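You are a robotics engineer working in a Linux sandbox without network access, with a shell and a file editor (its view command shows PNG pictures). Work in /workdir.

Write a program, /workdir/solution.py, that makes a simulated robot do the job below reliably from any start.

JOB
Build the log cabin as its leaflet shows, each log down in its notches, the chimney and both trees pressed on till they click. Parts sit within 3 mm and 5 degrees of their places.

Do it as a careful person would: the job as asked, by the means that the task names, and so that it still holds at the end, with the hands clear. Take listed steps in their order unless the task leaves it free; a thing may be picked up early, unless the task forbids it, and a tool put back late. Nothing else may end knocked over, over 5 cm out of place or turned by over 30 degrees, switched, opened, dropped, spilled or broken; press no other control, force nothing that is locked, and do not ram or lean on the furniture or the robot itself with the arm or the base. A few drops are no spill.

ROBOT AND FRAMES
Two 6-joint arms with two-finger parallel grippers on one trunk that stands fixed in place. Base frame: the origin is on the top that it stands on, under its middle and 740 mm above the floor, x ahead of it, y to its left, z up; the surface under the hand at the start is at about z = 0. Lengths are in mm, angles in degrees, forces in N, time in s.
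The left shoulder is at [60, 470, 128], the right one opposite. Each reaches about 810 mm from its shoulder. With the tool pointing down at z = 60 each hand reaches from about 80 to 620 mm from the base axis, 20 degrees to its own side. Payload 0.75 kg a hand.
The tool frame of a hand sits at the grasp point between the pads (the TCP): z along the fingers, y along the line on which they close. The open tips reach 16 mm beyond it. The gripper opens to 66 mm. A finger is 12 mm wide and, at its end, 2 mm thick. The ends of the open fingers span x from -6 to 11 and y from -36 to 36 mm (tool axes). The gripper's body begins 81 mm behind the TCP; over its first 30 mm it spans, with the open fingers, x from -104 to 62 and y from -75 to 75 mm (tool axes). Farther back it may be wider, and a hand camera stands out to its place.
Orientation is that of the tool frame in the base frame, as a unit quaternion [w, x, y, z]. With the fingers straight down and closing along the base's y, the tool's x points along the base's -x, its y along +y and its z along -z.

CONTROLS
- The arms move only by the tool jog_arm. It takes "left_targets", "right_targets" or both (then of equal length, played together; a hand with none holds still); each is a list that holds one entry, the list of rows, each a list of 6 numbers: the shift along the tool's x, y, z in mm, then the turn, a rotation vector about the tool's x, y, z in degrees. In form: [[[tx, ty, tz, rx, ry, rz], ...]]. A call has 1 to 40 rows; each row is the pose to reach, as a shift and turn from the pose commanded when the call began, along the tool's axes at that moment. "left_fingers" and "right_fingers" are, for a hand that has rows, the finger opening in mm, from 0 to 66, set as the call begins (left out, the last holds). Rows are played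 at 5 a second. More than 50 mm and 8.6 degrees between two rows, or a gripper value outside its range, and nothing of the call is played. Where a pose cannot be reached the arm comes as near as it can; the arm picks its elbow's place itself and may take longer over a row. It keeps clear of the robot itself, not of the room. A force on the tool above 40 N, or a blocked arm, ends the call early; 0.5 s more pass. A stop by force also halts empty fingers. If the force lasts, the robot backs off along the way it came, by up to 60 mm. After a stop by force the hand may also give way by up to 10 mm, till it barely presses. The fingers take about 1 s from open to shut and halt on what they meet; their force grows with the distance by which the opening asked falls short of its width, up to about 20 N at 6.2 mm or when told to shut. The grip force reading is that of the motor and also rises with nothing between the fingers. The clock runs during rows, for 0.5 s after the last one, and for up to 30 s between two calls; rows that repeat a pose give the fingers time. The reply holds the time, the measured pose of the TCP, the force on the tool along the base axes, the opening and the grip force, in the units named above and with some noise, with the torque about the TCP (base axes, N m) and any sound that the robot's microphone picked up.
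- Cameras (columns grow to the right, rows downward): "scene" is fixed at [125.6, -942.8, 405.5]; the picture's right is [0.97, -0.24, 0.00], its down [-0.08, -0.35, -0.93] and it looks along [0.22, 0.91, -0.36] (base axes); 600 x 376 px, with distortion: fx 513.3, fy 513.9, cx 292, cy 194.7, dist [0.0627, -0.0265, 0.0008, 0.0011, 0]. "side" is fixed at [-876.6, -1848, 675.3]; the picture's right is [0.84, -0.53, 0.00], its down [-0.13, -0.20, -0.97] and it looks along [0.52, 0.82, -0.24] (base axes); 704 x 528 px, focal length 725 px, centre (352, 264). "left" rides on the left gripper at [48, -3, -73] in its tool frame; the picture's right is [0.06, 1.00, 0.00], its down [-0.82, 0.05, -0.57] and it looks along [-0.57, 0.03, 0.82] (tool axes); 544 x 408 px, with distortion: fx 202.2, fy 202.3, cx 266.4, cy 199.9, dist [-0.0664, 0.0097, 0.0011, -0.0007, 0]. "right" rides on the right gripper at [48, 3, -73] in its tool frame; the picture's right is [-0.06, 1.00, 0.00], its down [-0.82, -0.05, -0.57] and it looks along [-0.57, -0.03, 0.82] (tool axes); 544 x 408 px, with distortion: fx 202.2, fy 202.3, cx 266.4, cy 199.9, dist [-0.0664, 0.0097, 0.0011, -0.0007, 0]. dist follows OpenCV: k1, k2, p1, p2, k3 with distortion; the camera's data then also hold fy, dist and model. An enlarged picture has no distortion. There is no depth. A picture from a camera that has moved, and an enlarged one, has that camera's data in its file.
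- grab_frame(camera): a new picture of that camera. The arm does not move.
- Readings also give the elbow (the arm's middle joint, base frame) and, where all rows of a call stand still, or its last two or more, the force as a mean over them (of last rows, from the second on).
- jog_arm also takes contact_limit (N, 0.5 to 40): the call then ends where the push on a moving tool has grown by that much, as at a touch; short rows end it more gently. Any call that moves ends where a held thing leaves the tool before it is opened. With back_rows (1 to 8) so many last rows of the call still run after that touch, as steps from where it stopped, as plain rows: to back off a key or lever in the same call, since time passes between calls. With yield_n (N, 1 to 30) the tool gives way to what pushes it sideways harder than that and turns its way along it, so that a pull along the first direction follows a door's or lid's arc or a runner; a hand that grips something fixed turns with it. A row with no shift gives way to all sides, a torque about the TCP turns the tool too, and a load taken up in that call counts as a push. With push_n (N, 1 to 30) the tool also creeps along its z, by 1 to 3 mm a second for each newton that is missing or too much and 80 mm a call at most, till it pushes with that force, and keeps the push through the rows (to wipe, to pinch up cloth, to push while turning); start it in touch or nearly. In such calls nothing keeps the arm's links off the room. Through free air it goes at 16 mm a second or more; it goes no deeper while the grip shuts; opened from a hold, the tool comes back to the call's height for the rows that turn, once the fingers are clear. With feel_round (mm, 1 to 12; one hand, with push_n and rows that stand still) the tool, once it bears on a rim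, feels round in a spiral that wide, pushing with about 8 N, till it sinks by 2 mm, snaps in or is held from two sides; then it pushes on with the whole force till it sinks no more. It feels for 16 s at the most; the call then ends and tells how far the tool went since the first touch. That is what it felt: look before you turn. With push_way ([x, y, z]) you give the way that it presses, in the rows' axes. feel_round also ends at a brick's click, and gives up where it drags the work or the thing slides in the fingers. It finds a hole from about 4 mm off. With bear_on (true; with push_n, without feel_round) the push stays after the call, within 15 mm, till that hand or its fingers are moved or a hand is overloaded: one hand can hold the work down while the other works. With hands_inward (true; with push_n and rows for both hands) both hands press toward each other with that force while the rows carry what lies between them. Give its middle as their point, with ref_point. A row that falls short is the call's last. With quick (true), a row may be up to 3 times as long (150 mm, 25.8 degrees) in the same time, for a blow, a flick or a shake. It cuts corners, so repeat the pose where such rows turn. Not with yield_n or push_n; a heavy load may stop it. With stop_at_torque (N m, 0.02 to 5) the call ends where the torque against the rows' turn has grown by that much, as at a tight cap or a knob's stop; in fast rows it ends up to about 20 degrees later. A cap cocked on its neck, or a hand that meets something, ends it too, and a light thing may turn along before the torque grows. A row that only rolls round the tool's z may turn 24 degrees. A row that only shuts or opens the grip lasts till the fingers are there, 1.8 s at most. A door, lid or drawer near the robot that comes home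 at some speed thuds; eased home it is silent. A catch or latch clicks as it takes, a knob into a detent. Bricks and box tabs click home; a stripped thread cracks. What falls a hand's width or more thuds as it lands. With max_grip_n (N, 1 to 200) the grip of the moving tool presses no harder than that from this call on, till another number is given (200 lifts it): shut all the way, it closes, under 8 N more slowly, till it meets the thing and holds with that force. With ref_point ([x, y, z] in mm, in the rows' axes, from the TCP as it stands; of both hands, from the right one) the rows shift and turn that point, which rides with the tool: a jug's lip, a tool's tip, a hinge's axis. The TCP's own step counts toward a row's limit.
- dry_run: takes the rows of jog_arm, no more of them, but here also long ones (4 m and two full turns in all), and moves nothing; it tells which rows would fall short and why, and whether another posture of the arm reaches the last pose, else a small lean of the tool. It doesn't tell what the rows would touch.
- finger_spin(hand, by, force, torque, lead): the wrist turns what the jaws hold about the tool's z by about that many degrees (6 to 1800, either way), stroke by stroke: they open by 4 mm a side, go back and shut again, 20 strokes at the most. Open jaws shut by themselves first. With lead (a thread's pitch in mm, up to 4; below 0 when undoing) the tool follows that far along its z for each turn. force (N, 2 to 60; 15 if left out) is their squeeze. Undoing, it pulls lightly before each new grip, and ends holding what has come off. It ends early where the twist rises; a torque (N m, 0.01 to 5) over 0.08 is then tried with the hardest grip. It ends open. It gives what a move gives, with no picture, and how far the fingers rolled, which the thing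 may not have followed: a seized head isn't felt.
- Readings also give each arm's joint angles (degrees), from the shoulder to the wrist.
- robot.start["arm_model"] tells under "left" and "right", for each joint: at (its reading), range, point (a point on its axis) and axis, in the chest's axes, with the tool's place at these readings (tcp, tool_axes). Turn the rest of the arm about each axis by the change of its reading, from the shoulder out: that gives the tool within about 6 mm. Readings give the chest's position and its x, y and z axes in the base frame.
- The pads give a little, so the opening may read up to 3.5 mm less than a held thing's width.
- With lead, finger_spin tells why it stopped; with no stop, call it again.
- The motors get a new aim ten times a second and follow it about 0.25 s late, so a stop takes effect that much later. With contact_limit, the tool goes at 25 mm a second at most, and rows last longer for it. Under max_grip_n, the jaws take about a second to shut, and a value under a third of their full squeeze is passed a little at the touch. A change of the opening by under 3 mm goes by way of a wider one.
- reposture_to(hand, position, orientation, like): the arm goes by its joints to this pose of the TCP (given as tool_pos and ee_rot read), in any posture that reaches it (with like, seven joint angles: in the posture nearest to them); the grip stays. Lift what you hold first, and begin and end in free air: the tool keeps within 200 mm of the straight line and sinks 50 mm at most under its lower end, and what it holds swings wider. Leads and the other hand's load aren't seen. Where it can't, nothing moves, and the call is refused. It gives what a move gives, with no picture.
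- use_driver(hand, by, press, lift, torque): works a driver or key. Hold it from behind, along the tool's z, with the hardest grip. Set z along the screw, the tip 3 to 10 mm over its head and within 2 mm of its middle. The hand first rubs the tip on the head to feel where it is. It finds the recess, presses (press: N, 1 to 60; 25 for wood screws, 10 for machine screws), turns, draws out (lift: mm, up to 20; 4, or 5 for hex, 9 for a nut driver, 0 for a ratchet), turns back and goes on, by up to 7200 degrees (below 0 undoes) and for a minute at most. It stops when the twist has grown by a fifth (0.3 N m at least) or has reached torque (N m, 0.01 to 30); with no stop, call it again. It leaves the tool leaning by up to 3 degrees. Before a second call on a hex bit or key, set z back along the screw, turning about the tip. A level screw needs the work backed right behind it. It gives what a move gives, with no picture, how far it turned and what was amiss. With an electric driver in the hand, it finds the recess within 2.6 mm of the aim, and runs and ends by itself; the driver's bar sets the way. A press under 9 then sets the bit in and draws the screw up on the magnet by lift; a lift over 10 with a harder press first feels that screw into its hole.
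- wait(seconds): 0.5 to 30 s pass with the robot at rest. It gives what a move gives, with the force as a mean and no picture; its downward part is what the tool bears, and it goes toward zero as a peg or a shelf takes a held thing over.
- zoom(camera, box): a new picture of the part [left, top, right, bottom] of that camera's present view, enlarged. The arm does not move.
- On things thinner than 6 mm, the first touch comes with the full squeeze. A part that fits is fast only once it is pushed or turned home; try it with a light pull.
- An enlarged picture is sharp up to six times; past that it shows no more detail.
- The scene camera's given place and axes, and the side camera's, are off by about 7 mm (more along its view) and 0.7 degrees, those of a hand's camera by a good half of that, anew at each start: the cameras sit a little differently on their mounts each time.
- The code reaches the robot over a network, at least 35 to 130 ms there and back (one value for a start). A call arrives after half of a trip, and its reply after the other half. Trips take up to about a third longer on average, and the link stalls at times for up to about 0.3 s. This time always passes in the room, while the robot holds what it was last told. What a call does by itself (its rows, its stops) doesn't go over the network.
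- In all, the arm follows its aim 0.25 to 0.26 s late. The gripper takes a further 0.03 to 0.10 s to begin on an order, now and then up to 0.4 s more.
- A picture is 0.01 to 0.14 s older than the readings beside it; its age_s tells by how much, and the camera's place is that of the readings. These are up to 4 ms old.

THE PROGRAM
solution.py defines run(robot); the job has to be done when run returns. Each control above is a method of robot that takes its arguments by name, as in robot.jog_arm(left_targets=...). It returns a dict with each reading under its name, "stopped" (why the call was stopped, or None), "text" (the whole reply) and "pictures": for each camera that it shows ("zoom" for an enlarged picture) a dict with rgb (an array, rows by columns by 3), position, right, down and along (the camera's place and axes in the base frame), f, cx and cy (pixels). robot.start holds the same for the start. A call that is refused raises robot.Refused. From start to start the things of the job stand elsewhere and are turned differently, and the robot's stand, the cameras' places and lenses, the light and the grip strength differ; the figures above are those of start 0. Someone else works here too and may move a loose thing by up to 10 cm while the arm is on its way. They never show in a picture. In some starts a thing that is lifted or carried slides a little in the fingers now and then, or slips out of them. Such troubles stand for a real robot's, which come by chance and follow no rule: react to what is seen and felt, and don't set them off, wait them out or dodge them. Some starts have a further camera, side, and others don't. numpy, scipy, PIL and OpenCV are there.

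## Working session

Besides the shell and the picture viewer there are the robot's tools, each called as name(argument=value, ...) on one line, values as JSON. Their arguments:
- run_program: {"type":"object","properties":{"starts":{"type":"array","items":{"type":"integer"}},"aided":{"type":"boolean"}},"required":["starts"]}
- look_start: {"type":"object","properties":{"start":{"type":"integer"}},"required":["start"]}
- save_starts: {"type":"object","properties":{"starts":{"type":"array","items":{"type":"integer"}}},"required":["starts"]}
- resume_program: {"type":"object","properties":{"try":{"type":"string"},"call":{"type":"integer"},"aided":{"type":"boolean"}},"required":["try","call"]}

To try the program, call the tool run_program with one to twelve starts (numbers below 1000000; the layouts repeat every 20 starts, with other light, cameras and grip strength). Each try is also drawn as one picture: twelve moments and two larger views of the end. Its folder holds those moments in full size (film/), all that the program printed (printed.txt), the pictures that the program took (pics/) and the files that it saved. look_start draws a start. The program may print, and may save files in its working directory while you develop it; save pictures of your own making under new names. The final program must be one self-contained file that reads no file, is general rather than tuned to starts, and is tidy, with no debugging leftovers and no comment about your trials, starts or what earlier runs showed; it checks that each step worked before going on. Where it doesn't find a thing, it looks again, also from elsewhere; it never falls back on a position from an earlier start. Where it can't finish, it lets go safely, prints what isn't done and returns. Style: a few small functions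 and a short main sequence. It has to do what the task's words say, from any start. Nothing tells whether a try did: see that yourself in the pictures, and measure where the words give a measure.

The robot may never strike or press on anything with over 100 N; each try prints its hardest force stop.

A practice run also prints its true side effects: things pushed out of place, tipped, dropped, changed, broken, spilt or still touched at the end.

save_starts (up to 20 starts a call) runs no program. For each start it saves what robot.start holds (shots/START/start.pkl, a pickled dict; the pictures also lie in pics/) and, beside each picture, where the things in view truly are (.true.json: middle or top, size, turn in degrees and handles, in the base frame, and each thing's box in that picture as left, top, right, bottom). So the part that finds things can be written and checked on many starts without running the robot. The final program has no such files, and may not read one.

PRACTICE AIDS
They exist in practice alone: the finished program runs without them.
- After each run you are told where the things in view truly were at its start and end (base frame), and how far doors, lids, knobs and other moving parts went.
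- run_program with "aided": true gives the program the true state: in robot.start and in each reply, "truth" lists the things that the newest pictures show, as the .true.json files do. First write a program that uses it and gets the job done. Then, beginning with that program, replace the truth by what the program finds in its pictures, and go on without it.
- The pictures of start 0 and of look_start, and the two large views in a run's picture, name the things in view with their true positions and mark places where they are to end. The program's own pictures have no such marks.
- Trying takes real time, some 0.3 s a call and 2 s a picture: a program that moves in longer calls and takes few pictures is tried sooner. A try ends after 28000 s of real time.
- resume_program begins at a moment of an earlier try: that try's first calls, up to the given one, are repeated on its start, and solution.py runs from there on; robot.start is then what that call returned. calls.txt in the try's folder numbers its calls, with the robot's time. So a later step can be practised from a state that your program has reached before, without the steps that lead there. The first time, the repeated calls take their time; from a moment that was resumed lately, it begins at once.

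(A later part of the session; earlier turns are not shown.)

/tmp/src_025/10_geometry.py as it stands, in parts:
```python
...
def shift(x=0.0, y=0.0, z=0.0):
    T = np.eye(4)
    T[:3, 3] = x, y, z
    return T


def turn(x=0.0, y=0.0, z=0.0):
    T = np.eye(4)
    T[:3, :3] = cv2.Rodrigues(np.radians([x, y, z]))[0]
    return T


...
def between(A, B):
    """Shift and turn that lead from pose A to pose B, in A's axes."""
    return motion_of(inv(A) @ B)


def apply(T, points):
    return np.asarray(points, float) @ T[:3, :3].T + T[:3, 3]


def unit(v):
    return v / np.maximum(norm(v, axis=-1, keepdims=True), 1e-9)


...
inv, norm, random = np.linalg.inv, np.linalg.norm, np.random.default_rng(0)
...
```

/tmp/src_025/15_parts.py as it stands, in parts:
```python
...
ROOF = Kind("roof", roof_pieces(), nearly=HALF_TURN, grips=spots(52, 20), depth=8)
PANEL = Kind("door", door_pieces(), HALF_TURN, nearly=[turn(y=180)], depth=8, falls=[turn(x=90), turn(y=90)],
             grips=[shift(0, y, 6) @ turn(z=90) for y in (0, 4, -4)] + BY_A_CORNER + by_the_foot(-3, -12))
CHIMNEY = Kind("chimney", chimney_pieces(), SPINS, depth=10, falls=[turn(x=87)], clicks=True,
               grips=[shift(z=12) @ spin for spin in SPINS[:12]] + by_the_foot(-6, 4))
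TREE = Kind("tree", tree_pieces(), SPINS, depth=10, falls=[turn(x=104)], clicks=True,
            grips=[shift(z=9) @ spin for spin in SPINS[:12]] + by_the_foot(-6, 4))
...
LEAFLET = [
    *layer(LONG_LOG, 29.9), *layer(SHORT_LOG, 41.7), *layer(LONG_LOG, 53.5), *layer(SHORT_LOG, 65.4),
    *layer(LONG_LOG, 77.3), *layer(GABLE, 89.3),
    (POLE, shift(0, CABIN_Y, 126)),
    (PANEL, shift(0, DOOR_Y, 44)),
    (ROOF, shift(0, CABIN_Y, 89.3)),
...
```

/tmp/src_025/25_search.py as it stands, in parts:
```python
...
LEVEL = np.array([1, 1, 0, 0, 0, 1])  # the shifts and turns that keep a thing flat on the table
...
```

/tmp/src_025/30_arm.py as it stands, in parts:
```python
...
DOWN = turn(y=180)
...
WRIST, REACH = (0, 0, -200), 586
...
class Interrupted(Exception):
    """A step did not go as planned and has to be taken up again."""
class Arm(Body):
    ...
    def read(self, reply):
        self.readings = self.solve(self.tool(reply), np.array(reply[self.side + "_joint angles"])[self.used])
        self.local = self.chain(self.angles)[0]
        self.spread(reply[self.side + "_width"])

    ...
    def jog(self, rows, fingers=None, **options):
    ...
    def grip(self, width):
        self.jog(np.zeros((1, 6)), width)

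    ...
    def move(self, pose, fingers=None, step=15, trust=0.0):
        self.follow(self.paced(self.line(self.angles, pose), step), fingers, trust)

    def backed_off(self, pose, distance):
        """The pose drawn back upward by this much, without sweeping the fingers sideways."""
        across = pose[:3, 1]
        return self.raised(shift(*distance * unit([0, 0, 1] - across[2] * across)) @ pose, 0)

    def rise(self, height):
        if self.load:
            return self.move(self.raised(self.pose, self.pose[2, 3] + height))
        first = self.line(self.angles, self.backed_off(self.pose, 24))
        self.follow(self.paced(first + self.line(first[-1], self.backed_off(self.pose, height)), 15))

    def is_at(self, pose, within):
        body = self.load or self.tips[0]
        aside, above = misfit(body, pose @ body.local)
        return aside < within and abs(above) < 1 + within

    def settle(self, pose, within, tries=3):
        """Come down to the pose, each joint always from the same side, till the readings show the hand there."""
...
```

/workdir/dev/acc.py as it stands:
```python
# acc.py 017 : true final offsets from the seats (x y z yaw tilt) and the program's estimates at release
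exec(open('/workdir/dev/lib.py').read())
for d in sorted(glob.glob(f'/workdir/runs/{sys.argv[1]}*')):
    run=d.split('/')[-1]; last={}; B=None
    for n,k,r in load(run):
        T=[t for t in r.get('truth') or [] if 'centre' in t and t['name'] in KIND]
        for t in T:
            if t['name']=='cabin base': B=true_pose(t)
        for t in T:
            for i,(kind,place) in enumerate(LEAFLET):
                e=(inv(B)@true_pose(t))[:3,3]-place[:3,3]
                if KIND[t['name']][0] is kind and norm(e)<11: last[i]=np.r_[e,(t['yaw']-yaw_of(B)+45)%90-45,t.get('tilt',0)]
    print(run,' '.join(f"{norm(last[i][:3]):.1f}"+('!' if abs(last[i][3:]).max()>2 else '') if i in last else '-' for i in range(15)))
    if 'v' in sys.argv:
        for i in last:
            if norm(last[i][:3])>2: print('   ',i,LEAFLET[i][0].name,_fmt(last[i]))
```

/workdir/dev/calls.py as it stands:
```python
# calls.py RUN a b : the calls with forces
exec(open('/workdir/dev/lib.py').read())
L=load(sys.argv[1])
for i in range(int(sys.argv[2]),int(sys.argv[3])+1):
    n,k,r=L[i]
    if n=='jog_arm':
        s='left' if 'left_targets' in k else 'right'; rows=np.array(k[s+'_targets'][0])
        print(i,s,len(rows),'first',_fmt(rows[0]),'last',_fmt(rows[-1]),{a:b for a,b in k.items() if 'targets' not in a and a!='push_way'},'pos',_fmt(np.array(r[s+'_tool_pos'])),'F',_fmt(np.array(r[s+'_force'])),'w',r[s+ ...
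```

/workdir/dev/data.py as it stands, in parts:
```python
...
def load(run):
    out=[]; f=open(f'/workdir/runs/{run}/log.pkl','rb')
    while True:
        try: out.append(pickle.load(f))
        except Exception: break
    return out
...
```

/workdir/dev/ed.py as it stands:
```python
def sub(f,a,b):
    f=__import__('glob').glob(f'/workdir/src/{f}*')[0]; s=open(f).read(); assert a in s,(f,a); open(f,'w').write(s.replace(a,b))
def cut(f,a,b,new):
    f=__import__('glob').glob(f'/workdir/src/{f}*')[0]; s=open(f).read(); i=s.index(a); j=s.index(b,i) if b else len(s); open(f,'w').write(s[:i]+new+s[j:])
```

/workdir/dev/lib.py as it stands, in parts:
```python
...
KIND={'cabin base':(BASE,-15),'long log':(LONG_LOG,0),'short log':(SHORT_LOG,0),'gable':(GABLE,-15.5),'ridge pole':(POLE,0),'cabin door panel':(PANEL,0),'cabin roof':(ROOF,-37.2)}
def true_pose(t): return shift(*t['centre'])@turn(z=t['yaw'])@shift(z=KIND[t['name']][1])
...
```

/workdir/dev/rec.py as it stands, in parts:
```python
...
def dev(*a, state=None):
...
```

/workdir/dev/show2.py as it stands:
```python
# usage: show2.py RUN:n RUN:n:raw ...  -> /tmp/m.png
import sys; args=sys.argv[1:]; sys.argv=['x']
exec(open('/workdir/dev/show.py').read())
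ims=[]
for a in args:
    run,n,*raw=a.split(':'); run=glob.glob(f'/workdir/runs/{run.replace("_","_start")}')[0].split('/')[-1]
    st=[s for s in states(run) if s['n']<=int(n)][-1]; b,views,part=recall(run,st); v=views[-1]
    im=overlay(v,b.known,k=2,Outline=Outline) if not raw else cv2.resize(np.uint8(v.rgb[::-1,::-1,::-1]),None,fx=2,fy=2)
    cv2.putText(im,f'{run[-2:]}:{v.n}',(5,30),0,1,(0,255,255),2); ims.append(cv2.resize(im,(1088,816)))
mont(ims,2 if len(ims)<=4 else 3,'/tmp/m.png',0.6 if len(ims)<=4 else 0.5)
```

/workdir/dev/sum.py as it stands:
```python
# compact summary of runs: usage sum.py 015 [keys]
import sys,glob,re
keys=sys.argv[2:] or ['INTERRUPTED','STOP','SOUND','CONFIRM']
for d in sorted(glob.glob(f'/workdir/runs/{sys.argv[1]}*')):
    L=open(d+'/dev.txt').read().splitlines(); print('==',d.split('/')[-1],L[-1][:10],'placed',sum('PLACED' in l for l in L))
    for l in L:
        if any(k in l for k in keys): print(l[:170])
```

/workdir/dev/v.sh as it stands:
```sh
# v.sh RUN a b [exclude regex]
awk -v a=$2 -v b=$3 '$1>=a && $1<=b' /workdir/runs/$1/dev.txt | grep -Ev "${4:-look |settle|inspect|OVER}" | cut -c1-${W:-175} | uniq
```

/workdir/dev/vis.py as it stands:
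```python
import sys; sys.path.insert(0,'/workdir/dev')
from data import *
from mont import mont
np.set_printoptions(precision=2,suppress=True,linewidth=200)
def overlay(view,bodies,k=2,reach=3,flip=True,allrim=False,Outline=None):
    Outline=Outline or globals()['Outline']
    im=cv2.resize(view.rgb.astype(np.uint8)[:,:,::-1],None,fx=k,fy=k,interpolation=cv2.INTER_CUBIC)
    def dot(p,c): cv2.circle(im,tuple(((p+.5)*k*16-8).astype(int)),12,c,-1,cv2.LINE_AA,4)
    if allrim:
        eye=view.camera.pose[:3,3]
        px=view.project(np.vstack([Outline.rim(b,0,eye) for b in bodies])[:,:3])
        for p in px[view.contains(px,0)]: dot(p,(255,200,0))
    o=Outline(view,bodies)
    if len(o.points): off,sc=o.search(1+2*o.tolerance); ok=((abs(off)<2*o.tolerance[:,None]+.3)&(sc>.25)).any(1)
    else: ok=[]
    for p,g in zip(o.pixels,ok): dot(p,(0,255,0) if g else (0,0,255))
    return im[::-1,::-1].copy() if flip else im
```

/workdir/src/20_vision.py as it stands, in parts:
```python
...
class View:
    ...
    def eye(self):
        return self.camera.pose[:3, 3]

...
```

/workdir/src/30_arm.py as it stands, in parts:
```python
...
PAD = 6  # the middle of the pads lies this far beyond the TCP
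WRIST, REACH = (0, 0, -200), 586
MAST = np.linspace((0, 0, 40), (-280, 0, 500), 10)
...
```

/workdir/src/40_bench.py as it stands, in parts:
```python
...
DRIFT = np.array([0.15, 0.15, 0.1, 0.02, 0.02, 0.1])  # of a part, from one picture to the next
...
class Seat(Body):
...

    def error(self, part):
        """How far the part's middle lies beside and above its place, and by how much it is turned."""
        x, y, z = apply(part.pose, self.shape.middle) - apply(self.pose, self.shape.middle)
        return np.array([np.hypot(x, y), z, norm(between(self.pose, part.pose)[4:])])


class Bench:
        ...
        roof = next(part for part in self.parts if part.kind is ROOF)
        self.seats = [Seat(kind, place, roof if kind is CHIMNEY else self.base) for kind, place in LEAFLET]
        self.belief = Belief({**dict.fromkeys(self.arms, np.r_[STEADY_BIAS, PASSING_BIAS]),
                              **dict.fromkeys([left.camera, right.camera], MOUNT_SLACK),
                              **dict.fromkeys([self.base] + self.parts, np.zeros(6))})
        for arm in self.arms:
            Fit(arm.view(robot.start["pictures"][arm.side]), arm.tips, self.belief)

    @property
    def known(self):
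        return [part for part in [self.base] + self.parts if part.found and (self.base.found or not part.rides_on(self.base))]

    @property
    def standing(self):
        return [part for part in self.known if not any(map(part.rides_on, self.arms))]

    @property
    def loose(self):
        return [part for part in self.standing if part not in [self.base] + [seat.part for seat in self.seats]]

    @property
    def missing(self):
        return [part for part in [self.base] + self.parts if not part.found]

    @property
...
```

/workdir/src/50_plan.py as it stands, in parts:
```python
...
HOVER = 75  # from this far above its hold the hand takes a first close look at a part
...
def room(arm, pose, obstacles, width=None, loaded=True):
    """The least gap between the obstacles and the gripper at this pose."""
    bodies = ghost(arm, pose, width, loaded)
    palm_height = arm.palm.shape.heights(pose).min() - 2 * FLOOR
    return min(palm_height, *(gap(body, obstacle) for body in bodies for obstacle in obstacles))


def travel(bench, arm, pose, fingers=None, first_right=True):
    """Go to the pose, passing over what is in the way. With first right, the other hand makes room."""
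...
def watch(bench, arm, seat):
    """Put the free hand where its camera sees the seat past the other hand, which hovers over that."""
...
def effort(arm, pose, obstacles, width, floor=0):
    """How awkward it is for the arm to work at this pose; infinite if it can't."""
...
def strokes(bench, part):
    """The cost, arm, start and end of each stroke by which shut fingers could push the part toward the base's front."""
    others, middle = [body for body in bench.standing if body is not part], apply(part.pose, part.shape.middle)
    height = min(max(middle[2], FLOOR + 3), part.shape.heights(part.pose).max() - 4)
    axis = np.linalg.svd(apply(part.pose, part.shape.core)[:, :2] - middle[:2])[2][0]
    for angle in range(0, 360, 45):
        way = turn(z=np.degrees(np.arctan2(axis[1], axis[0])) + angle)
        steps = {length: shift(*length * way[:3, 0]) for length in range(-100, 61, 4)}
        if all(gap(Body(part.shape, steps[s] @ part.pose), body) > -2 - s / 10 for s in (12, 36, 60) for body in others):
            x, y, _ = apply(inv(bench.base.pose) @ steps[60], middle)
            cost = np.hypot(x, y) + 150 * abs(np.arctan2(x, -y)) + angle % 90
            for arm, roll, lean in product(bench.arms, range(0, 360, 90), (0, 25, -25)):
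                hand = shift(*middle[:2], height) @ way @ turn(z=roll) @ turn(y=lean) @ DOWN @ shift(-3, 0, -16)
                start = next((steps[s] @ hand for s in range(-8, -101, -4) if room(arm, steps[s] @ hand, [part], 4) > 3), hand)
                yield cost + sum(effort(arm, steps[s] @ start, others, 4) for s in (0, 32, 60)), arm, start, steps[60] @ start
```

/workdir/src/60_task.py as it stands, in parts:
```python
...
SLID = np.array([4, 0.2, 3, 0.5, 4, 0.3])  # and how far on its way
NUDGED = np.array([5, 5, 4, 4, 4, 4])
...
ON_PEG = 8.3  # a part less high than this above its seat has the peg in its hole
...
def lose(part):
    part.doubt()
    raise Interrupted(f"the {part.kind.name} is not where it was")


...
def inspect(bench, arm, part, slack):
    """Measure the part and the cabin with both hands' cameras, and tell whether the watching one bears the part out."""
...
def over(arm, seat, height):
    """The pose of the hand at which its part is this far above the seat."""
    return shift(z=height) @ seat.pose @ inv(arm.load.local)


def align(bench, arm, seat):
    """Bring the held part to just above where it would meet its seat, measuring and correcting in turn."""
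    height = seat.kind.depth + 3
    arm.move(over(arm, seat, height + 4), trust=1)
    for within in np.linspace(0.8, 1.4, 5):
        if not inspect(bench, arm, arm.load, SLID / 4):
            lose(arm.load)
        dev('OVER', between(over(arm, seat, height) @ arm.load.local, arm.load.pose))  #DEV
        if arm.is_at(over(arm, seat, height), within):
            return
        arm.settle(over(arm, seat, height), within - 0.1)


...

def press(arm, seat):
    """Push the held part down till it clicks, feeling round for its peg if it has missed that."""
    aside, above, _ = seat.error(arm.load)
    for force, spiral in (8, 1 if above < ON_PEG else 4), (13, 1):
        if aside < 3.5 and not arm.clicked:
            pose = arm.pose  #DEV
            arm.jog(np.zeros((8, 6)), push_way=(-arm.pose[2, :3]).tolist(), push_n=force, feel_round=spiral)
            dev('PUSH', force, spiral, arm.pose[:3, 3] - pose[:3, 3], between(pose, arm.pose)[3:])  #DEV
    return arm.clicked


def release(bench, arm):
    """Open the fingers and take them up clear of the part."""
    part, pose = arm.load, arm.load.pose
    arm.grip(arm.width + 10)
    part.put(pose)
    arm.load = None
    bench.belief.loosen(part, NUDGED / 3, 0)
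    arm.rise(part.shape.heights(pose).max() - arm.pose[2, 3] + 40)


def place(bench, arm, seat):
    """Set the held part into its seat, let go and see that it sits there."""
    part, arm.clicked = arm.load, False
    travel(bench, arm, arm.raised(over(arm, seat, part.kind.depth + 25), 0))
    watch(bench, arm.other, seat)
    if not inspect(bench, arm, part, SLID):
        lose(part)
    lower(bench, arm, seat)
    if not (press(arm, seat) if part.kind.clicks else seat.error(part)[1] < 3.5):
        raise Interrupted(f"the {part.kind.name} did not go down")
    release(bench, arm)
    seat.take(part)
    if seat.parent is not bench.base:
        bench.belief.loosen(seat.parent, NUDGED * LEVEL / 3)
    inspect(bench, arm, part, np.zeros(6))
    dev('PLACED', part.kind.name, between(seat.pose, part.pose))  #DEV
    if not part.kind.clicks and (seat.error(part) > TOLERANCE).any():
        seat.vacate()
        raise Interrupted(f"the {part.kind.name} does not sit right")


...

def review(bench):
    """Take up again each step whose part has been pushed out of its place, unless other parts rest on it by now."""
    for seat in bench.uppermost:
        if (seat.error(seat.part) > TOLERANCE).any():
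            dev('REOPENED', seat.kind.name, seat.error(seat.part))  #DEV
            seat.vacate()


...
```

```bash
cd /workdir; cat > /tmp/t2.py <<'E'
import pickle,numpy as np
np.set_printoptions(precision=2,suppress=True,linewidth=200)
D=[x for x in pickle.load(open('/tmp/D.pkl','rb'))]
for side in('left','right'):
    X=[x for x in D if x[0]==side and (x[4][5]<3 or x[1] in('tree','chimney') and x[4][5]<7)]
    e=np.array([x[5] for x in X]); c=np.array([x[6] for x in X]); print(side,len(X),'err',e.mean(0),e.std(0),'\n  cmd',c.mean(0),c.std(0))
    for x in sorted(X,key=lambda x:-np.hypot(*x[4][2:4]))[:9]: print('  ',x[1][:5],x[2][-2:],x[3],x[4][2:],x[5],x[6],x[7].round())
E
python3 /tmp/t2.py; python3 dev/calls.py 026_start14 505 509 | cut -c1-250
```

```text
left 142 err [ 0.   -0.    0.   -0.   -0.05 -0.01] [0.04 0.13 0.24 0.09 0.2  0.12] 
  cmd [ 0.    0.43  0.85  0.   -1.25 -0.  ] [0.   0.12 0.18 0.08 0.21 0.25]
   long 14 97 [ 1.84  1.74 -6.    0.93  1.  ] [-0.07  0.53 -0.96  0.12  0.35 -0.38] [-0.    0.34  0.55  0.05 -0.88 -0.14] [ 46.  43.  60.  10.  71. -39.]
   long 25 200 [ 0.64 -1.23 -7.7   0.51  1.  ] [-0.03 -0.24  0.51  0.51 -0.43 -0.45] [ 0.    0.32  0.9   0.05 -1.21 -0.18] [ 47.  42.  58.   9.  75. -53.]
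   long 14 125 [ 1.04  0.8  -6.49  2.15  1.  ] [-0.01  0.22 -0.43  0.    0.07  0.25] [-0.    0.33  0.64  0.01 -0.96 -0.19] [ 52.  46.  55.  13.  87. -32.]
   gable 15 375 [-1.15  0.56 -8.28  0.96  1.  ] [-0.12 -0.04  0.05 -0.06  0.07  0.08] [-0.    0.39  1.03 -0.   -1.42  0.  ] [53. 20. 85.  2. 75. 51.]
   long 15 68 [ 0.83  0.92 -9.39  0.1   1.  ] [-0.02  0.27 -0.49  0.01  0.22 -0.05] [-0.    0.59  0.8   0.01 -1.39 -0.05] [ 55.  40.  67.   4.  74. -39.]
   short 51 181 [ 1.14  0.3  -8.58  1.47  1.  ] [-0.02  0.11 -0.2   0.07 -0.13 -0.11] [-0.    0.37  0.97 -0.04 -1.32  0.24] [  67.   44.   56.  -12.   80. -105.]
   long 40 87 [-0.81 -0.83 -7.29  0.73  1.  ] [-0.01 -0.23  0.42  0.03 -0.17 -0.21] [ 0.    0.48  0.6   0.07 -1.06 -0.18] [ 51.  37.  71.   9.  63. -50.]
   long 19 77 [-0.3  -1.1  -6.61  2.05  1.  ] [ 0.06 -0.27  0.51  0.06 -0.32 -0.24] [ 0.    0.43  0.53  0.16 -0.92 -0.34] [ 44.  40.  68.  19.  63. -53.]
   short 24 286 [ 1.13  0.05 -6.32  2.56  1.  ] [ 0.03  0.02 -0.01  0.03 -0.29 -0.05] [ 0.    0.33  0.66 -0.14 -0.94  0.35] [ 64.  35.  68. -12.  68.  68.]
right 94 err [ 0.01 -0.03  0.07  0.03 -0.11  0.01] [0.07 0.13 0.23 0.2  0.22 0.19] 
  cmd [-0.    0.26  1.47  0.03 -1.64 -0.06] [0.   0.26 0.68 0.29 0.58 0.62]
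   ridge 14 508 [  0.02   2.21 -16.61   0.28   1.  ] [-0.22  0.37 -0.6   0.19  0.24 -0.09] [-0.    0.14  2.93  0.48 -2.84 -1.25] [ 51.  38.  55.  19.  68. 128.]
   roof 18 606 [-1.58 -1.14 -9.38  1.9   1.  ] [ 0.13  0.01  0.07  0.22 -0.26 -0.02] [ 0.    0.08  1.66  0.28 -1.63 -0.68] [ 54.  33.  59.  19.  63. -43.]
   chimn 19 946 [-1.59 -1.04 -6.16  6.3   1.  ] [ 0.27 -0.01  0.08 -0.26 -0.28  0.82] [ 0.   -0.06  1.27 -0.06 -1.2   0.21] [57. 26. 62. -7. 73. 34.]
   roof 18 586 [-0.62 -1.61 -9.84  1.41  1.  ] [ 0.04 -0.06  0.16  0.4  -0.01 -0.2 ] [ 0.    0.08  1.74  0.29 -1.71 -0.7 ] [ 54.  33.  60.  19.  63. -43.]
   chimn 25 571 [  1.24   0.97 -10.46   2.34   1.  ] [-0.19  0.18 -0.38  0.09  0.57 -0.05] [ 0.   -0.11  2.17  0.03 -2.06 -0.1 ] [54. 27. 62.  4. 69. -6.]
   roof 18 575 [-1.09 -0.95 -9.37  1.15  1.  ] [ 0.02 -0.27  0.67  0.55 -0.79 -0.27] [ 0.    0.06  1.68  0.27 -1.64 -0.65] [ 54.  33.  59.  19.  63. -43.]
   roof 25 515 [-1.43 -0.21 -8.99  1.47  1.  ] [-0.01  0.11 -0.07  0.41 -0.22 -0.02] [ 0.    0.02  1.69  0.26 -1.6  -0.64] [ 52.  35.  57.  22.  63. -42.]
   chimn 14 734 [ -0.63   1.03 -10.32   4.47   1.  ] [ 0.02  0.22 -0.32 -0.21  0.05  0.04] [ 0.    0.11  1.81 -0.01 -1.91  0.01] [55. 23. 71. -4. 58.  2.]
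   chimn 19 991 [-1.14 -0.39 -6.58  6.47  1.  ] [ 0.14  0.01  0.07 -0.21 -0.28  0.3 ] [ 0.    0.11  1.09 -0.19 -1.16  0.38] [ 59.  20.  76. -13.  58.  40.]
505 right 8 first [-4.64 1.36 1.06 .24 -.77 .48] last [-7.57 2.6 4.8 -.19 -.35 .36] {} pos [388 29.1 147] F [14.6 17.7 4.2] w 12.6 q [50.9 37.7 .00 52.8 18.5 71 129] 
508 right 8 first [-9.42 -.50 19.3 1.42 -1.47 .68] last [-18.3 -2.26 36.5 1.71 -1.56 .61] {} pos [389 29.3 130] F [6.3 5.3 11.1] w 12.6 q [50.7 38.1 .00 55.2 19.2 68.3 128] 
```

```bash
cd /workdir; export OMP_NUM_THREADS=1; for r in 016 017 018 019 020; do python3 dev/acc.py $r 2>/dev/null | cut -c1-100; done; python3 - <<'E'
import glob,re,numpy as np,collections
R=collections.defaultdict(list)
for f in sorted(glob.glob('runs/019*/dev.txt')+glob.glob('runs/026*/dev.txt')):
    for l in open(f):
        w=l.split()
        if w[2] in('DOWN','PLACED'):
            v=np.array([float(x) for x in re.findall(r'\[(.*?)\]',l)[0].split()])
            if w[2]=='DOWN': o=v
            else: R[w[3]].append(np.r_[o[:2],v[:2],(v-o)[:2]])
for k,r in R.items(): r=np.array(r); print(k,len(r),r.mean(0).round(2),r.std(0).round(2),np.sort(np.hypot(r[:,2],r[:,3]))[-5:].round(1))
E
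```

```text
016_start5 - - - - - - - - - - - - - 1.2 -
016_start6 - - - - - - - - - - - - - 1.2 -
017_start0 - - - - - - - - - - - - - - -
017_start2 1.1 1.5 5.9! - 9.6 6.9 10.4! - - - - - - - -
017_start5 1.1 1.1 2.3 2.3 2.5 2.1 1.1 2.3 1.5 2.5 1.4 2.2 1.4 1.0 2.3
017_start6 1.1 0.8 2.3 1.2! 1.2 0.9 2.3 1.8 1.2 1.6 1.0 1.3 0.7 0.7 1.2
018_start0 0.2 0.6 0.7 0.5 1.0 1.5 2.0 1.5 2.1 3.0 2.4 2.4 2.1 1.0 2.4
018_start2 1.1 0.8 1.2 0.8 0.7 1.6 1.7 1.2 0.6 0.7 1.1 1.1 1.3 - -
018_start21 0.1 1.2 0.4 0.6 1.1 1.4 0.4 0.6 1.1 1.4 0.9 1.1 1.7 0.5 0.8
018_start23 1.5 1.0 0.7 0.7 0.5 1.4 0.9 0.7 0.4 1.4 1.4 - - - -
018_start27 1.3 1.0 0.5 0.5 0.5 1.9 0.7 1.4 0.9 1.7 0.6 1.4 0.1 0.2 1.2
018_start28 1.7 0.7 1.4 0.6 0.9 0.8 1.9 2.4 2.9 2.5 1.9 2.8 2.2 0.7 2.2
018_start29 0.5 0.9 1.3 1.1 1.2 0.8 1.1 2.1 2.7 2.5 1.7 2.5 1.7 1.3 2.1
018_start30 0.4 1.1 0.9 1.2 1.7 1.6 1.9 2.4 2.6 2.7 2.7 3.3 2.2 0.1 3.2
018_start31 1.0 1.0 0.5 1.3 0.5 1.4 0.6 0.7 0.9 0.7 0.9 1.0 - - -
018_start34 0.6 0.9 1.1 1.1 1.2 0.7 1.1 0.6 1.4 0.7 1.9 1.3 4.8! 0.4 3.9
019_start32 0.5 1.5 1.2 1.2 0.7 1.6 0.5 1.0 1.2 1.6 1.7 2.3 1.6 0.7 2.7
019_start33 0.6 0.5 1.3 0.6 0.8 0.8 1.8 0.6 1.7 1.5 1.3 0.5 1.6 0.7 1.2
019_start35 1.0 0.7 0.3 0.9 1.4 0.9 0.4 0.7 1.3 1.5 0.9 1.6 1.3 1.3 2.5
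019_start36 1.0 0.7 1.1 1.4 1.3 1.7 0.4 1.4 1.1 0.7 0.9 1.4 1.3 0.3 0.6
019_start37 1.8 0.9 0.7 1.2 1.9 1.5 1.3 1.2 0.6 0.7 0.7 0.4 1.7 1.7 0.6
019_start38 0.5 0.6 0.5 - 7.7 10.6 9.5 - - - - - - - -
019_start39 0.5 1.1 1.4 - 10.0 10.6! 6.6 - - - - - - - -
019_start44 1.1 0.7 1.1 1.4 0.9 1.7 1.2 0.7 1.1 0.7 0.9 1.4 1.1 0.7 5.3
long 112 [ 0.05  0.15  0.02  0.11 -0.03 -0.04] [0.57 0.51 0.73 0.53 0.48 0.34] [2.  2.  2.2 2.5 2.5]
short 74 [-0.03 -0.22 -0.16 -0.15 -0.14  0.07] [0.5  0.45 0.52 0.51 0.28 0.24] [1.3 1.3 1.3 1.4 1.6]
gable 36 [ 0.17 -0.09  0.22 -0.14  0.05 -0.05] [0.6  0.62 0.59 0.67 0.35 0.31] [1.4 1.5 1.5 1.6 1.6]
ridge 18 [-0.34  0.32 -0.43  0.16 -0.09 -0.16] [0.47 0.55 0.54 0.55 0.19 0.24] [1.1 1.1 1.3 1.4 1.6]
door 18 [-0.02  0.23 -0.12 -0.2  -0.1  -0.43] [0.42 0.45 0.49 0.34 0.36 0.39] [0.8 0.8 0.9 1.  1.1]
roof 18 [-0.49 -0.33 -0.21 -0.41  0.28 -0.08] [0.6  0.46 0.6  0.52 0.21 0.47] [1.1 1.2 1.4 1.4 1.5]
chimney 17 [-0.21  0.04  0.09  0.39  0.3   0.35] [0.37 0.34 0.95 0.17 0.91 0.31] [0.5 0.6 0.7 0.8 3.9]
tree 32 [ 0.04 -0.41  0.18 -0.32  0.14  0.09] [0.4  0.58 0.43 0.41 0.6  0.36] [0.8 0.8 1.2 1.2 2.2]
```

```bash
cd /workdir; cat > /tmp/e.py <<'E'
exec(open('/workdir/dev/ed.py').read())
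sub('40','''    def error(self, part):''','''    @property
    def ends(self):
        """Turns that point y toward either end of the line along which a part can slide in this seat."""
        return [turn(z=yaw + 90 * (self.kind is not ROOF)) for yaw in (0, 180) if self.kind not in (PANEL, CHIMNEY, TREE)]

    def overhang(self, end):
        return between(self.pose @ end, self.part.pose)[1]

    def error(self, part):''')
s=open('/workdir/src/50_plan.py').read()
s+='''

def stances(bench, seat, end):
    """The cost, arm and pose of each way to hold shut fingers beside this end of a seated part, to open against it."""
    corners, others = apply(inv(end), seat.shape.corners), [body for body in bench.standing if body is not seat.part]
    _, y, z = corners[corners[:, 1] > corners[:, 1].max() - 1].max(0)
    for arm, lean, flip in product(bench.arms, range(-40, 41, 10), (0, 180)):
        pose = seat.pose @ end @ shift(0, y + 15, z - 7) @ turn(y=lean) @ DOWN @ turn(z=flip) @ TIP_FIRST
        yield (lean / 20) ** 2 + effort(arm, pose, others, 26), arm, pose
'''
s=s.replace("DOWN @ shift(-3, 0, -16)","DOWN @ TIP_FIRST")
open('/workdir/src/50_plan.py','w').write(s)
sub('30','''WRIST, REACH''','''TIP_FIRST = shift(-3, 0, -16)  # from the end of the fingers back to the TCP
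WRIST, REACH''')
cut('60','def align(','def press(','''def align(bench, arm, seat, lead):
    """Bring the held part to just above where it would meet its seat, measuring and correcting in turn."""
    height = seat.kind.depth + 3
    arm.move(lead @ over(arm, seat, height + 4), trust=1)
    for within in np.linspace(0.8, 1.4, 5):
        if not inspect(bench, arm, arm.load, SLID / 4):
            lose(arm.load)
        dev('OVER', between(over(arm, seat, height) @ arm.load.local, arm.load.pose))  #DEV
        pose = lead @ over(arm, seat, height)
        if arm.is_at(pose, within):
            return
        arm.settle(pose, within - 0.1)


def lower(bench, arm, seat):
    """Bring the held part straight down till it all but rests in its seat. If it strays, begin anew and aim off."""
    part, lead = arm.load, np.eye(4)
    for within in 1.4, 1.7, 2.2, 3.5:
        align(bench, arm, seat, lead)
        arm.move(shift(z=(4 if part.kind.clicks else 0.5) - seat.error(part)[1]) @ arm.pose, step=5)
        inspect(bench, arm, part, SLID / 2)
        dev('DOWN', between(seat.pose, part.pose), arm.clicked)  #DEV
        aside, above, _ = seat.error(part)
        if (aside < within or above < ON_PEG) if part.kind.clicks else (aside < within and above < 3.5):
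            return
        lead = shift(*0.5 * unit((seat.pose - part.pose)[:2, 3]))
        arm.rise(part.kind.depth + 10)
    raise Interrupted(f"the {part.kind.name} did not go down")


''')
cut('60','def press(','def release(','''def press(arm, seat):
    """Push the held part down till it clicks, feeling round for its peg if it has missed that."""
    for force, spiral in (8, 1 if seat.error(arm.load)[1] < ON_PEG else 4), (13, 1):
        if not arm.clicked:
            pose = arm.pose  #DEV
            arm.jog(np.zeros((8, 6)), push_way=(-arm.pose[2, :3]).tolist(), push_n=force, feel_round=spiral)
            dev('PUSH', force, spiral, arm.pose[:3, 3] - pose[:3, 3], between(pose, arm.pose)[3:])  #DEV
    if not arm.clicked:
        raise Interrupted(f"the {seat.kind.name} did not click")


''')
sub('60','''    if not (press(arm, seat) if part.kind.clicks else seat.error(part)[1] < 3.5):
        raise Interrupted(f"the {part.kind.name} did not go down")
''','''    if part.kind.clicks:
        press(arm, seat)
''')
sub('60','''def review(bench):
    """Take up again each step whose part has been pushed out of its place, unless other parts rest on it by now."""
''','''def true_up(bench, seat, end):
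    """Ease a seated part that sticks out at this end back into line, with the back of a finger as the hand opens."""
    cost, arm, pose = min(stances(bench, seat, end), key=itemgetter(0))
    dev('TRUE', seat.kind.name, seat.overhang(end), cost, arm.side)  #DEV
    if cost == np.inf:
        return
    travel(bench, arm, arm.backed_off(pose, 30), 4)
    watch(bench, arm.other, seat)
    inspect(bench, arm, seat.part, DRIFT)
    arm.move(pose, step=8)
    width = 0
    for _ in range(4):
        inspect(bench, arm, seat.part, NUDGED * LEVEL / 4)
        dev('  EASE', width, room(arm, arm.pose, [seat.part]), between(seat.pose, seat.part.pose))  #DEV
        if not 0.6 < seat.overhang(end) < 6 or width > 27:
            break
        width = (width or arm.width + 2 * room(arm, arm.pose, [seat.part])) + 2 * seat.overhang(end)
        arm.grip(min(width, 30))
        arm.grip(4)
    arm.rise(HOVER)


def review(bench):
    """True up the parts last set. One that lies on top and is still out of its place is to be set anew."""
    for seat in [seat for seat in bench.seats if seat.part][-5:]:
        for end in seat.ends:
            if seat.overhang(end) > 1.3:
                with suppress(Interrupted):
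                    true_up(bench, seat, end)
''')
E
python3 /tmp/e.py; cat > dev/x3.py <<'E'

# place parts off lengthwise, to practise truing up
_lower = lower
def lower(bench, arm, seat):
    local = seat.local
    if seat.ends and random.random() < .6: seat.local = local @ shift(*seat.ends[random.integers(2)][:3, 1] * 1.3)
    try: _lower(bench, arm, seat)
    finally: seat.local = local
E
python3 dev/build.py dev/x3.py
```

```text
1721 lines
```

run_program(starts=[14,19], aided=true)

```text
start 14: the program ran to its end; ended at 1226 s after 880 calls; force stops 0; side effects: none; picture: runs/027_start14/film.png
truly, at the start (base frame, mm): cabin base middle [365.0, 38.0, 15.0], turned -86.0 degrees; long log middle [225.0, 300.0, 21.0], turned -87.0 degrees; long log middle [278.0, 302.0, 21.0], turned -87.0 degrees; short log middle [217.0, 480.0, 21.0], turned -87.0 degrees; short log middle [270.0, 482.0, 21.0], turned -87.0 degrees; long log middle [331.0, 305.0, 21.0], turned -87.0 degrees; long log middle [384.0, 307.0, 21.0], turned -87.0 degrees; short log middle [323.0, 485.0, 21.0], turned -87.0 degrees; short log middle [376.0, 487.0, 21.0], turned -87.0 degrees; long log middle [437.0, 309.0, 21.0], turned -87.0 degrees; long log middle [490.0, 312.0, 21.0], turned -87.0 degrees; gable middle [437.0, 490.0, 37.0], turned -87.0 degrees; gable middle [470.0, -244.0, 37.0], turned -104.0 degrees; ridge pole middle [430.0, -409.0, 16.0], turned -104.0 degrees; cabin door panel middle [339.0, -191.0, 35.0], turned -104.0 degrees; cabin roof middle [310.0, -375.0, 46.0], turned -104.0 degrees
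truly, at the end (base frame, mm): cabin base middle [365.0, 38.0, 15.0], turned -86.0 degrees; long log middle [349.0, 38.0, 77.0], turned -86.0 degrees; long log middle [348.0, 37.0, 30.0], turned -86.0 degrees; short log middle [390.0, -19.0, 65.0], turned -176.0 degrees; short log middle [381.0, 100.0, 65.0], turned -176.0 degrees; long log middle [348.0, 37.0, 53.0], turned -86.0 degrees; long log middle [424.0, 42.0, 77.0], turned -86.0 degrees; short log middle [390.0, -20.0, 42.0], turned -175.0 degrees; short log middle [380.0, 99.0, 42.0], turned -175.0 degrees; long log middle [422.0, 43.0, 53.0], turned -86.0 degrees; long log middle [423.0, 42.0, 30.0], turned -85.0 degrees; gable middle [381.0, 100.0, 105.0], turned -176.0 degrees; gable middle [390.0, -19.0, 105.0], turned -176.0 degrees; ridge pole middle [386.0, 41.0, 126.0], turned 94.0 degrees; cabin door panel middle [327.0, 36.0, 44.0], turned -86.0 degrees; cabin roof middle [386.0, 39.0, 127.0], turned -86.0 degrees
The step with a short log is taken up again: the short log is not where it was
The cabin is built.

start 19: the program ran to its end; ended at 1234 s after 913 calls; force stops 0; side effects: none; picture: runs/027_start19/film.png
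truly, at the start (base frame, mm): cabin base middle [359.0, 30.0, 15.0], turned -90.0 degrees; long log middle [223.0, 308.0, 21.0], turned -87.0 degrees; long log middle [276.0, 311.0, 21.0], turned -87.0 degrees; short log middle [212.0, 488.0, 21.0], turned -87.0 degrees; short log middle [265.0, 491.0, 21.0], turned -87.0 degrees; long log middle [329.0, 314.0, 21.0], turned -87.0 degrees; long log middle [382.0, 317.0, 21.0], turned -87.0 degrees; short log middle [318.0, 494.0, 21.0], turned -87.0 degrees; short log middle [371.0, 497.0, 21.0], turned -87.0 degrees; long log middle [435.0, 321.0, 21.0], turned -87.0 degrees; long log middle [487.0, 324.0, 21.0], turned -87.0 degrees; gable middle [432.0, 501.0, 37.0], turned -87.0 degrees; gable middle [481.0, -187.0, 37.0], turned -91.0 degrees; ridge pole middle [477.0, -357.0, 16.0], turned -91.0 degrees; cabin door panel middle [342.0, -164.0, 35.0], turned -91.0 degrees; cabin roof middle [352.0, -349.0, 46.0], turned -91.0 degrees
truly, at the end (base frame, mm): cabin base middle [359.0, 30.0, 15.0], turned -90.0 degrees; long log middle [342.0, 30.0, 77.0], turned -90.0 degrees; long log middle [342.0, 29.0, 30.0], turned -89.0 degrees; short log middle [379.0, -31.0, 65.0], turned -180.0 degrees; short log middle [379.0, 89.0, 65.0], turned 0.0 degrees; long log middle [342.0, 29.0, 53.0], turned -89.0 degrees; long log middle [417.0, 30.0, 77.0], turned -90.0 degrees; short log middle [381.0, -30.0, 42.0], turned -178.0 degrees; short log middle [379.0, 91.0, 42.0], turned -179.0 degrees; long log middle [417.0, 31.0, 53.0], turned -89.0 degrees; long log middle [417.0, 31.0, 30.0], turned -89.0 degrees; gable middle [380.0, 90.0, 105.0], turned 180.0 degrees; gable middle [379.0, -30.0, 105.0], turned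 180.0 degrees; ridge pole middle [379.0, 30.0, 126.0], turned -90.0 degrees; cabin door panel middle [321.0, 30.0, 44.0], turned -90.0 degrees; cabin roof middle [379.0, 30.0, 127.0], turned -90.0 degrees
The step with a short log is taken up again: the short log is not where it was
The step with a short log is taken up again: the short log did not go down
The cabin is built.
```

```bash
cd /workdir; python3 dev/acc.py 027 v; python3 dev/sum.py 027 TRUE EASE INTERR CONFIRM | cut -c1-110; for r in 14 19; do grep -B7 "not where" runs/027_start$r/dev.txt | cut -c1-170; done
```

```text
027_start14 0.6 0.5 0.9 1.0 1.2 0.7 0.9 1.7 1.7 1.9 0.8 1.7 1.9 0.7 1.2
027_start19 1.1 1.1 1.0 2.0 1.2 1.2 1.1 1.1 0.6 0.6 1.0 0.2 0.0 0.0 0.5
    3 short log [.00 2 .30 2 .00]
== 027_start14  879 1223  placed 18
  94  111 TRUE long log 1.67 1.05 right
 102  125   EASE 0 5.97 [.54 -.17 .19 2.53 .17 .22]
 134  170 TRUE long log 2.22 1.02 right
 142  185   EASE 0 4.58 [.64 -.07 -.01 4.78 .20 .16]
 146  187   EASE 14.35 4.12 [-.21 -.14 -.01 4.99 .17 .35]
 337  443 TRUE long log 1.74 0.73 left
 343  448   EASE 0 5.14 [-1.07 -.08 1.34 1.71 -.69 -.71]
 347  450   EASE 17.12 4.75 [-.13 .83 1.37 1.75 -.70 -.89]
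 348  453 TRUE long log 1.52 0.23 right
 355  463   EASE 0 4.83 [1.47 .10 .20 -.32 -.05 -.53]
 359  465   EASE 17.39 5.61 [1.23 .20 .15 -.41 -.06 -.55]
 363  468   EASE 19.86 6.19 [.48 .22 .10 -.49 -.06 -.38]
 373  480 INTERRUPTED the short log is not where it was
 504  661 TRUE long log 1.41 1.39 right
 512  676   EASE 0 7.70 [.38 .57 -.05 -.12 -.13 -.16]
 553  732 TRUE long log 1.58 inf left
 553  732 TRUE long log 1.52 1.39 right
 561  747   EASE 0 5.75 [.57 .78 -.31 -.38 -.02 .02]
 624  840 TRUE gable 1.50 6.03 left
 632  855   EASE 0 5.69 [.77 -.85 .69 -.46 -.19 .21]
 636  858   EASE 16.82 5.99 [-.58 -.70 .71 -.44 -.18 -.06]
 666  908 TRUE ridge pole 1.88 1.46 left
 674  924   EASE 0 8.17 [-1.62 .56 .62 .32 -.02 -.61]
 678  927   EASE 22.78 8.20 [-1.34 .38 .71 .40 .01 -.67]
 682  930   EASE 25.47 7.92 [-.26 .63 .73 .45 .02 -.58]
 748 1023 TRUE gable 1.34 inf left
 780 1067 TRUE roof 1.83 3.15 left
 788 1082   EASE 0 1.79 [.45 1.74 .57 .45 .10 -.64]
 792 1085   EASE 11.27 1.35 [.53 1.79 .63 .45 .11 -.60]
 796 1087   EASE 14.85 0.89 [.73 .48 .63 .45 .11 -.24]
== 027_start19  912 1231  placed 18
 170  210 TRUE short log 1.44 0.21 left
 176  218   EASE 0 3.24 [-1.93 .05 .07 -.36 .28 .29]
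 180  221   EASE 15.33 5.29 [-.57 -.02 .15 -.47 .25 .48]
 207  266 CONFIRM base 0.69 661 0.79 False
 212  273 CONFIRM base 0.68 637 0.80 [-.65 -.70 .00 .00 -.00 .72]
 217  280 CONFIRM base 0.69 612 0.82 [-.56 -.71 .00 .00 .00 .60]
 251  321 CONFIRM long log 0.64 390 0.55 False
 311  394 TRUE long log 1.91 0.25 left
 317  402   EASE 0 4.94 [-2.7 .50 .27 .66 -.83 .05]
 321  405   EASE 20.10 4.60 [-2.53 .48 .30 .54 -.84 .08]
 325  407   EASE 25.16 6.43 [-1.11 .84 .24 .53 -.88 .28]
 329  410   EASE 27.37 6.59 [-1.17 1.24 .22 .57 -.92 .01]
 334  420 INTERRUPTED the short log is not where it was
 389  512 TRUE long log 2.12 0.57 right
 392  520 CONFIRM long log 0.52 367 0.71 [1.91 1.7 .54 -1.47 1.05 1.04]
 395  523 CONFIRM long log 0.54 356 0.55 False
 396  523   EASE 0 3.78 [2.86 -.75 1.77 .30 2 2.93]
 399  525 CONFIRM long log 0.66 360 0.66 False
 400  525   EASE 17.09 4.43 [1.68 -1.29 1.87 -1.27 2.16 3.28]
 403  528 CONFIRM long log 0.63 358 0.57 False
 404  528   EASE 20.45 6.13 [-.02 -1.5 1.87 -1.38 2.23 3.56]
 495  640 INTERRUPTED the short log did not go down
 533  687 TRUE short log 1.58 inf left
 648  839 TRUE gable 1.42 0.53 left
 654  848   EASE 0 7.39 [-1.62 .34 .76 -.86 -.24 .12]
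 658  850   EASE 22.11 7.54 [-1.26 .35 .78 -.75 -.23 .14]
 662  854   EASE 24.63 7.85 [-.10 .02 .83 -.72 -.21 -.09]
 363  468 look right [.01 .02 .14 .01 -.00 -.01] base 1.00 907 all 0.96 1747 surprise 1
 363  468 inspect [-.76 .02 -.05 -.08 .00 .17] True
 363  468   EASE 19.86 6.19 [.48 .22 .10 -.49 -.06 -.38]
 369  472 PLAN short log 10.70 left hold [-5.11 .00 8.95] 29.00 z [-.02 .34 -.94] [.34 .03 -.94] [20 -18 154 -23 55 -52] [62 47 48 -19 77 -110]
 369  472 travel left [219 478 105] height 104.61
 371  478 look left [.76 .32 .67 -.02 .30 .03] base 1.00 36 all 0.98 1274 surprise 7
 373  480 look left [.29 -.05 .07 .06 .01 -.15] base 0.00 0 all 0.32 1232 surprise 3 short log:0.00
 373  480 INTERRUPTED the short log is not where it was
 329  410 look left [.19 -.07 .28 -.03 .03 .03] base 1.00 868 all 0.97 2029 surprise 5
 329  410 inspect [-.06 .40 -.03 .04 -.05 -.27] True
 329  410   EASE 27.37 6.59 [-1.17 1.24 .22 .57 -.92 .01]
 330  412 PLAN short log 1.60 left hold [3.25 .00 9.4] 35.00 z [-.00 .00 -1] [.00 -.00 -1] [-6 -12 145 .00 47 86] [49 33 71 .00 76 48]
 330  412 travel left [275 493 105] height 104.58
 332  418 look left [.52 .26 .45 -.10 .04 .14] base 0.00 0 all 1.00 1513 surprise 4
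 334  420 look left [.22 -.32 .41 -.13 .06 -.04] base 0.00 0 all 0.42 1304 surprise 5 short log:0.00
 334  420 INTERRUPTED the short log is not where it was
```

```bash
cd /workdir; W=150 bash dev/v.sh 027_start19 198 222 "settle|travel|guess|GRIPPED" | head -40; OMP_NUM_THREADS=1 python3 dev/show2.py 027_19:207 027_19:251 027_19:392 027_19:403 && echo ok
```

```text
 198  252 look left [.09 -.27 -.10 .05 -.04 .01] base 1.00 581 all 0.97 2306 surprise 10
 198  252 inspect [.16 .03 .26 -.13 .26 -.01] True
 198  252 OVER [-3.06 -2.17 8.38 -.22 .14 -.14]
 202  259 look right [-.02 .02 .13 .02 .01 -.01] base 0.70 671 all 0.80 1101 surprise 0
 203  259 look left [-.04 .03 .18 .02 .01 .00] base 0.96 618 all 0.96 2517 surprise 6
 203  259 inspect [.12 -.01 -.03 .02 .20 -.04] True
 203  259 OVER [.66 1.54 1.16 -.23 .46 .01]
 207  266 look right [-.11 .06 -.01 -.00 -.01 -.00] base 0.69 661 all 0.80 1081 surprise 0
 207  266 CONFIRM base 0.69 661 0.79 False
 208  266 look left [-.70 -.47 1.23 .14 -.08 .05] base 0.98 658 all 0.98 2443 surprise 14
 208  266 inspect [.31 .02 .19 -.05 .32 -.03] True
 208  266 OVER [-.51 1.97 -4.72 .32 .74 -.03]
 212  273 look right [.25 .15 .15 -.00 .03 -.05] base 0.68 637 all 0.80 1053 surprise 2
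 212  273 CONFIRM base 0.68 637 0.80 [-.65 -.70 .00 .00 -.00 .72]
 213  273 look left [.12 .19 -.68 -.05 -.01 -.10] base 0.98 599 all 0.97 2476 surprise 19
 213  273 inspect [-.11 -.01 .03 -.03 -.00 .02] True
 213  273 OVER [.70 -1.79 4.35 -.57 -.06 .06]
 217  280 look right [-.52 -.19 -.16 .01 -.08 -.02] base 0.69 612 all 0.80 1015 surprise 8
 217  280 CONFIRM base 0.69 612 0.82 [-.56 -.71 .00 .00 .00 .60]
 218  280 look left [.14 -.09 -.35 .00 -.00 -.05] base 0.99 607 all 0.97 2455 surprise 12
 218  280 inspect [.13 .04 -.28 -.02 .02 -.04] True
 218  280 OVER [1.26 1.69 .75 -.18 .08 -.29]
 221  285 look right [.32 .20 -.04 -.04 .05 -.01] base 0.71 670 all 0.81 1049 surprise 6
 222  285 look left [.07 .25 -.11 -.06 .01 -.06] base 0.98 668 all 0.97 2366 surprise 10
 222  285 inspect [-.75 -.00 -.03 -.08 -1.05 .05] True
 222  285 DOWN [-.81 .51 1.04 -.33 -1.05 .15] False
ok
```

View /tmp/m.png

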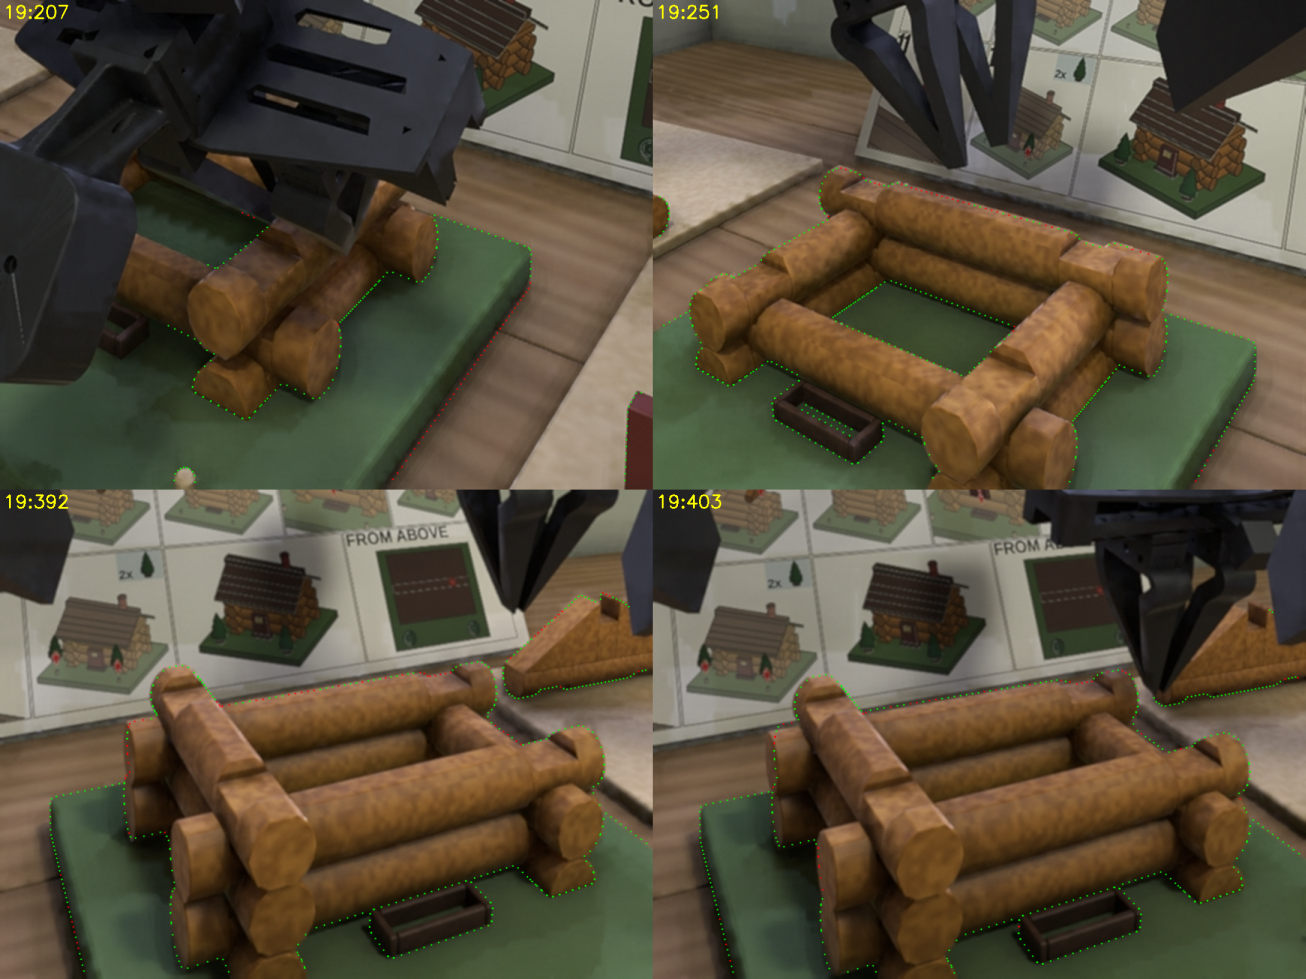

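```bash
cd /workdir; cat > dev/ease.py <<'E'
exec(open('/workdir/dev/lib.py').read())
import re
for d in sorted(glob.glob(f'/workdir/runs/{sys.argv[1]}*')):
    run=d.split('/')[-1]; L=load(run); print('==',run,end='')
    for l in open(d+'/dev.txt'):
        w=l.split(); n=int(w[0])
        if w[2]=='TRUE': print('\n',n,*w[3:],end=' '); name=w[3]
        if w[2]=='EASE':
            T=[t for k in (n-1,n) for t in L[k][2].get('truth') or [] if t['name'] in KIND]; B=[true_pose(t) for t in T if t['name']=='cabin base'][-1]; o={}
            for t in T:
                for i,(kind,place) in enumerate(LEAFLET):
                    e=(inv(B@place)@true_pose(t))[:3,3]
                    if KIND[t['name']][0] is kind and kind.name.startswith(name) and norm(e)<11: o[i]=round(e[int(name=='roof')],1)
            print('|',re.findall(r'\[(.*?)\]',l)[0].split()[int(name=='roof')],[float(o[i]) for i in sorted(o)][-2:],end=' ')
    print()
E
OMP_NUM_THREADS=1 python3 dev/ease.py 027
```

```text
== 027_start14
 94 long log 1.67 1.05 right | .54 [1.1] 
 134 long log 2.22 1.02 right | .64 [1.1, -0.2] | -.21 [0.1, -0.2] 
 337 long log 1.74 0.73 left | -1.07 [-2.0, 0.8] | -.13 [-0.9, 0.8] 
 348 long log 1.52 0.23 right | 1.47 [-0.9, 0.8] | 1.23 [-0.9, 0.8] | .48 [-0.9, -0.2] 
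 504 long log 1.41 1.39 right | .38 [0.7, 0.1] 
 553 long log 1.58 inf left 
 553 long log 1.52 1.39 right | .57 [0.1, 0.7] 
 624 gable 1.50 6.03 left | .77 [1.2, 1.9] | -.58 [1.2, -0.2] 
 666 ridge pole 1.88 1.46 left | -1.62 [-1.5] | -1.34 [-1.5] | -.26 [-0.5] 
 748 gable 1.34 inf left 
 780 roof 1.83 3.15 left | 1.74 [2.1] | 1.79 [2.1] | .48 [1.0] 
== 027_start19
 170 short log 1.44 0.21 left | -1.93 [-1.0] | -.57 [0.0] 
 311 long log 1.91 0.25 left | -2.7 [0.0, 0.0] | -2.53 [0.0, 0.0] | -1.11 [1.0, 2.0] | -1.17 [2.0, 3.0] 
 389 long log 2.12 0.57 right | 2.86 [0.0, 1.0] | 1.68 [-1.0, 1.0] | -.02 [-3.0, -1.0] 
 533 short log 1.58 inf left 
 648 gable 1.42 0.53 left | -1.62 [-1.0] | -1.26 [-1.0] | -.10 [1.0] 
```

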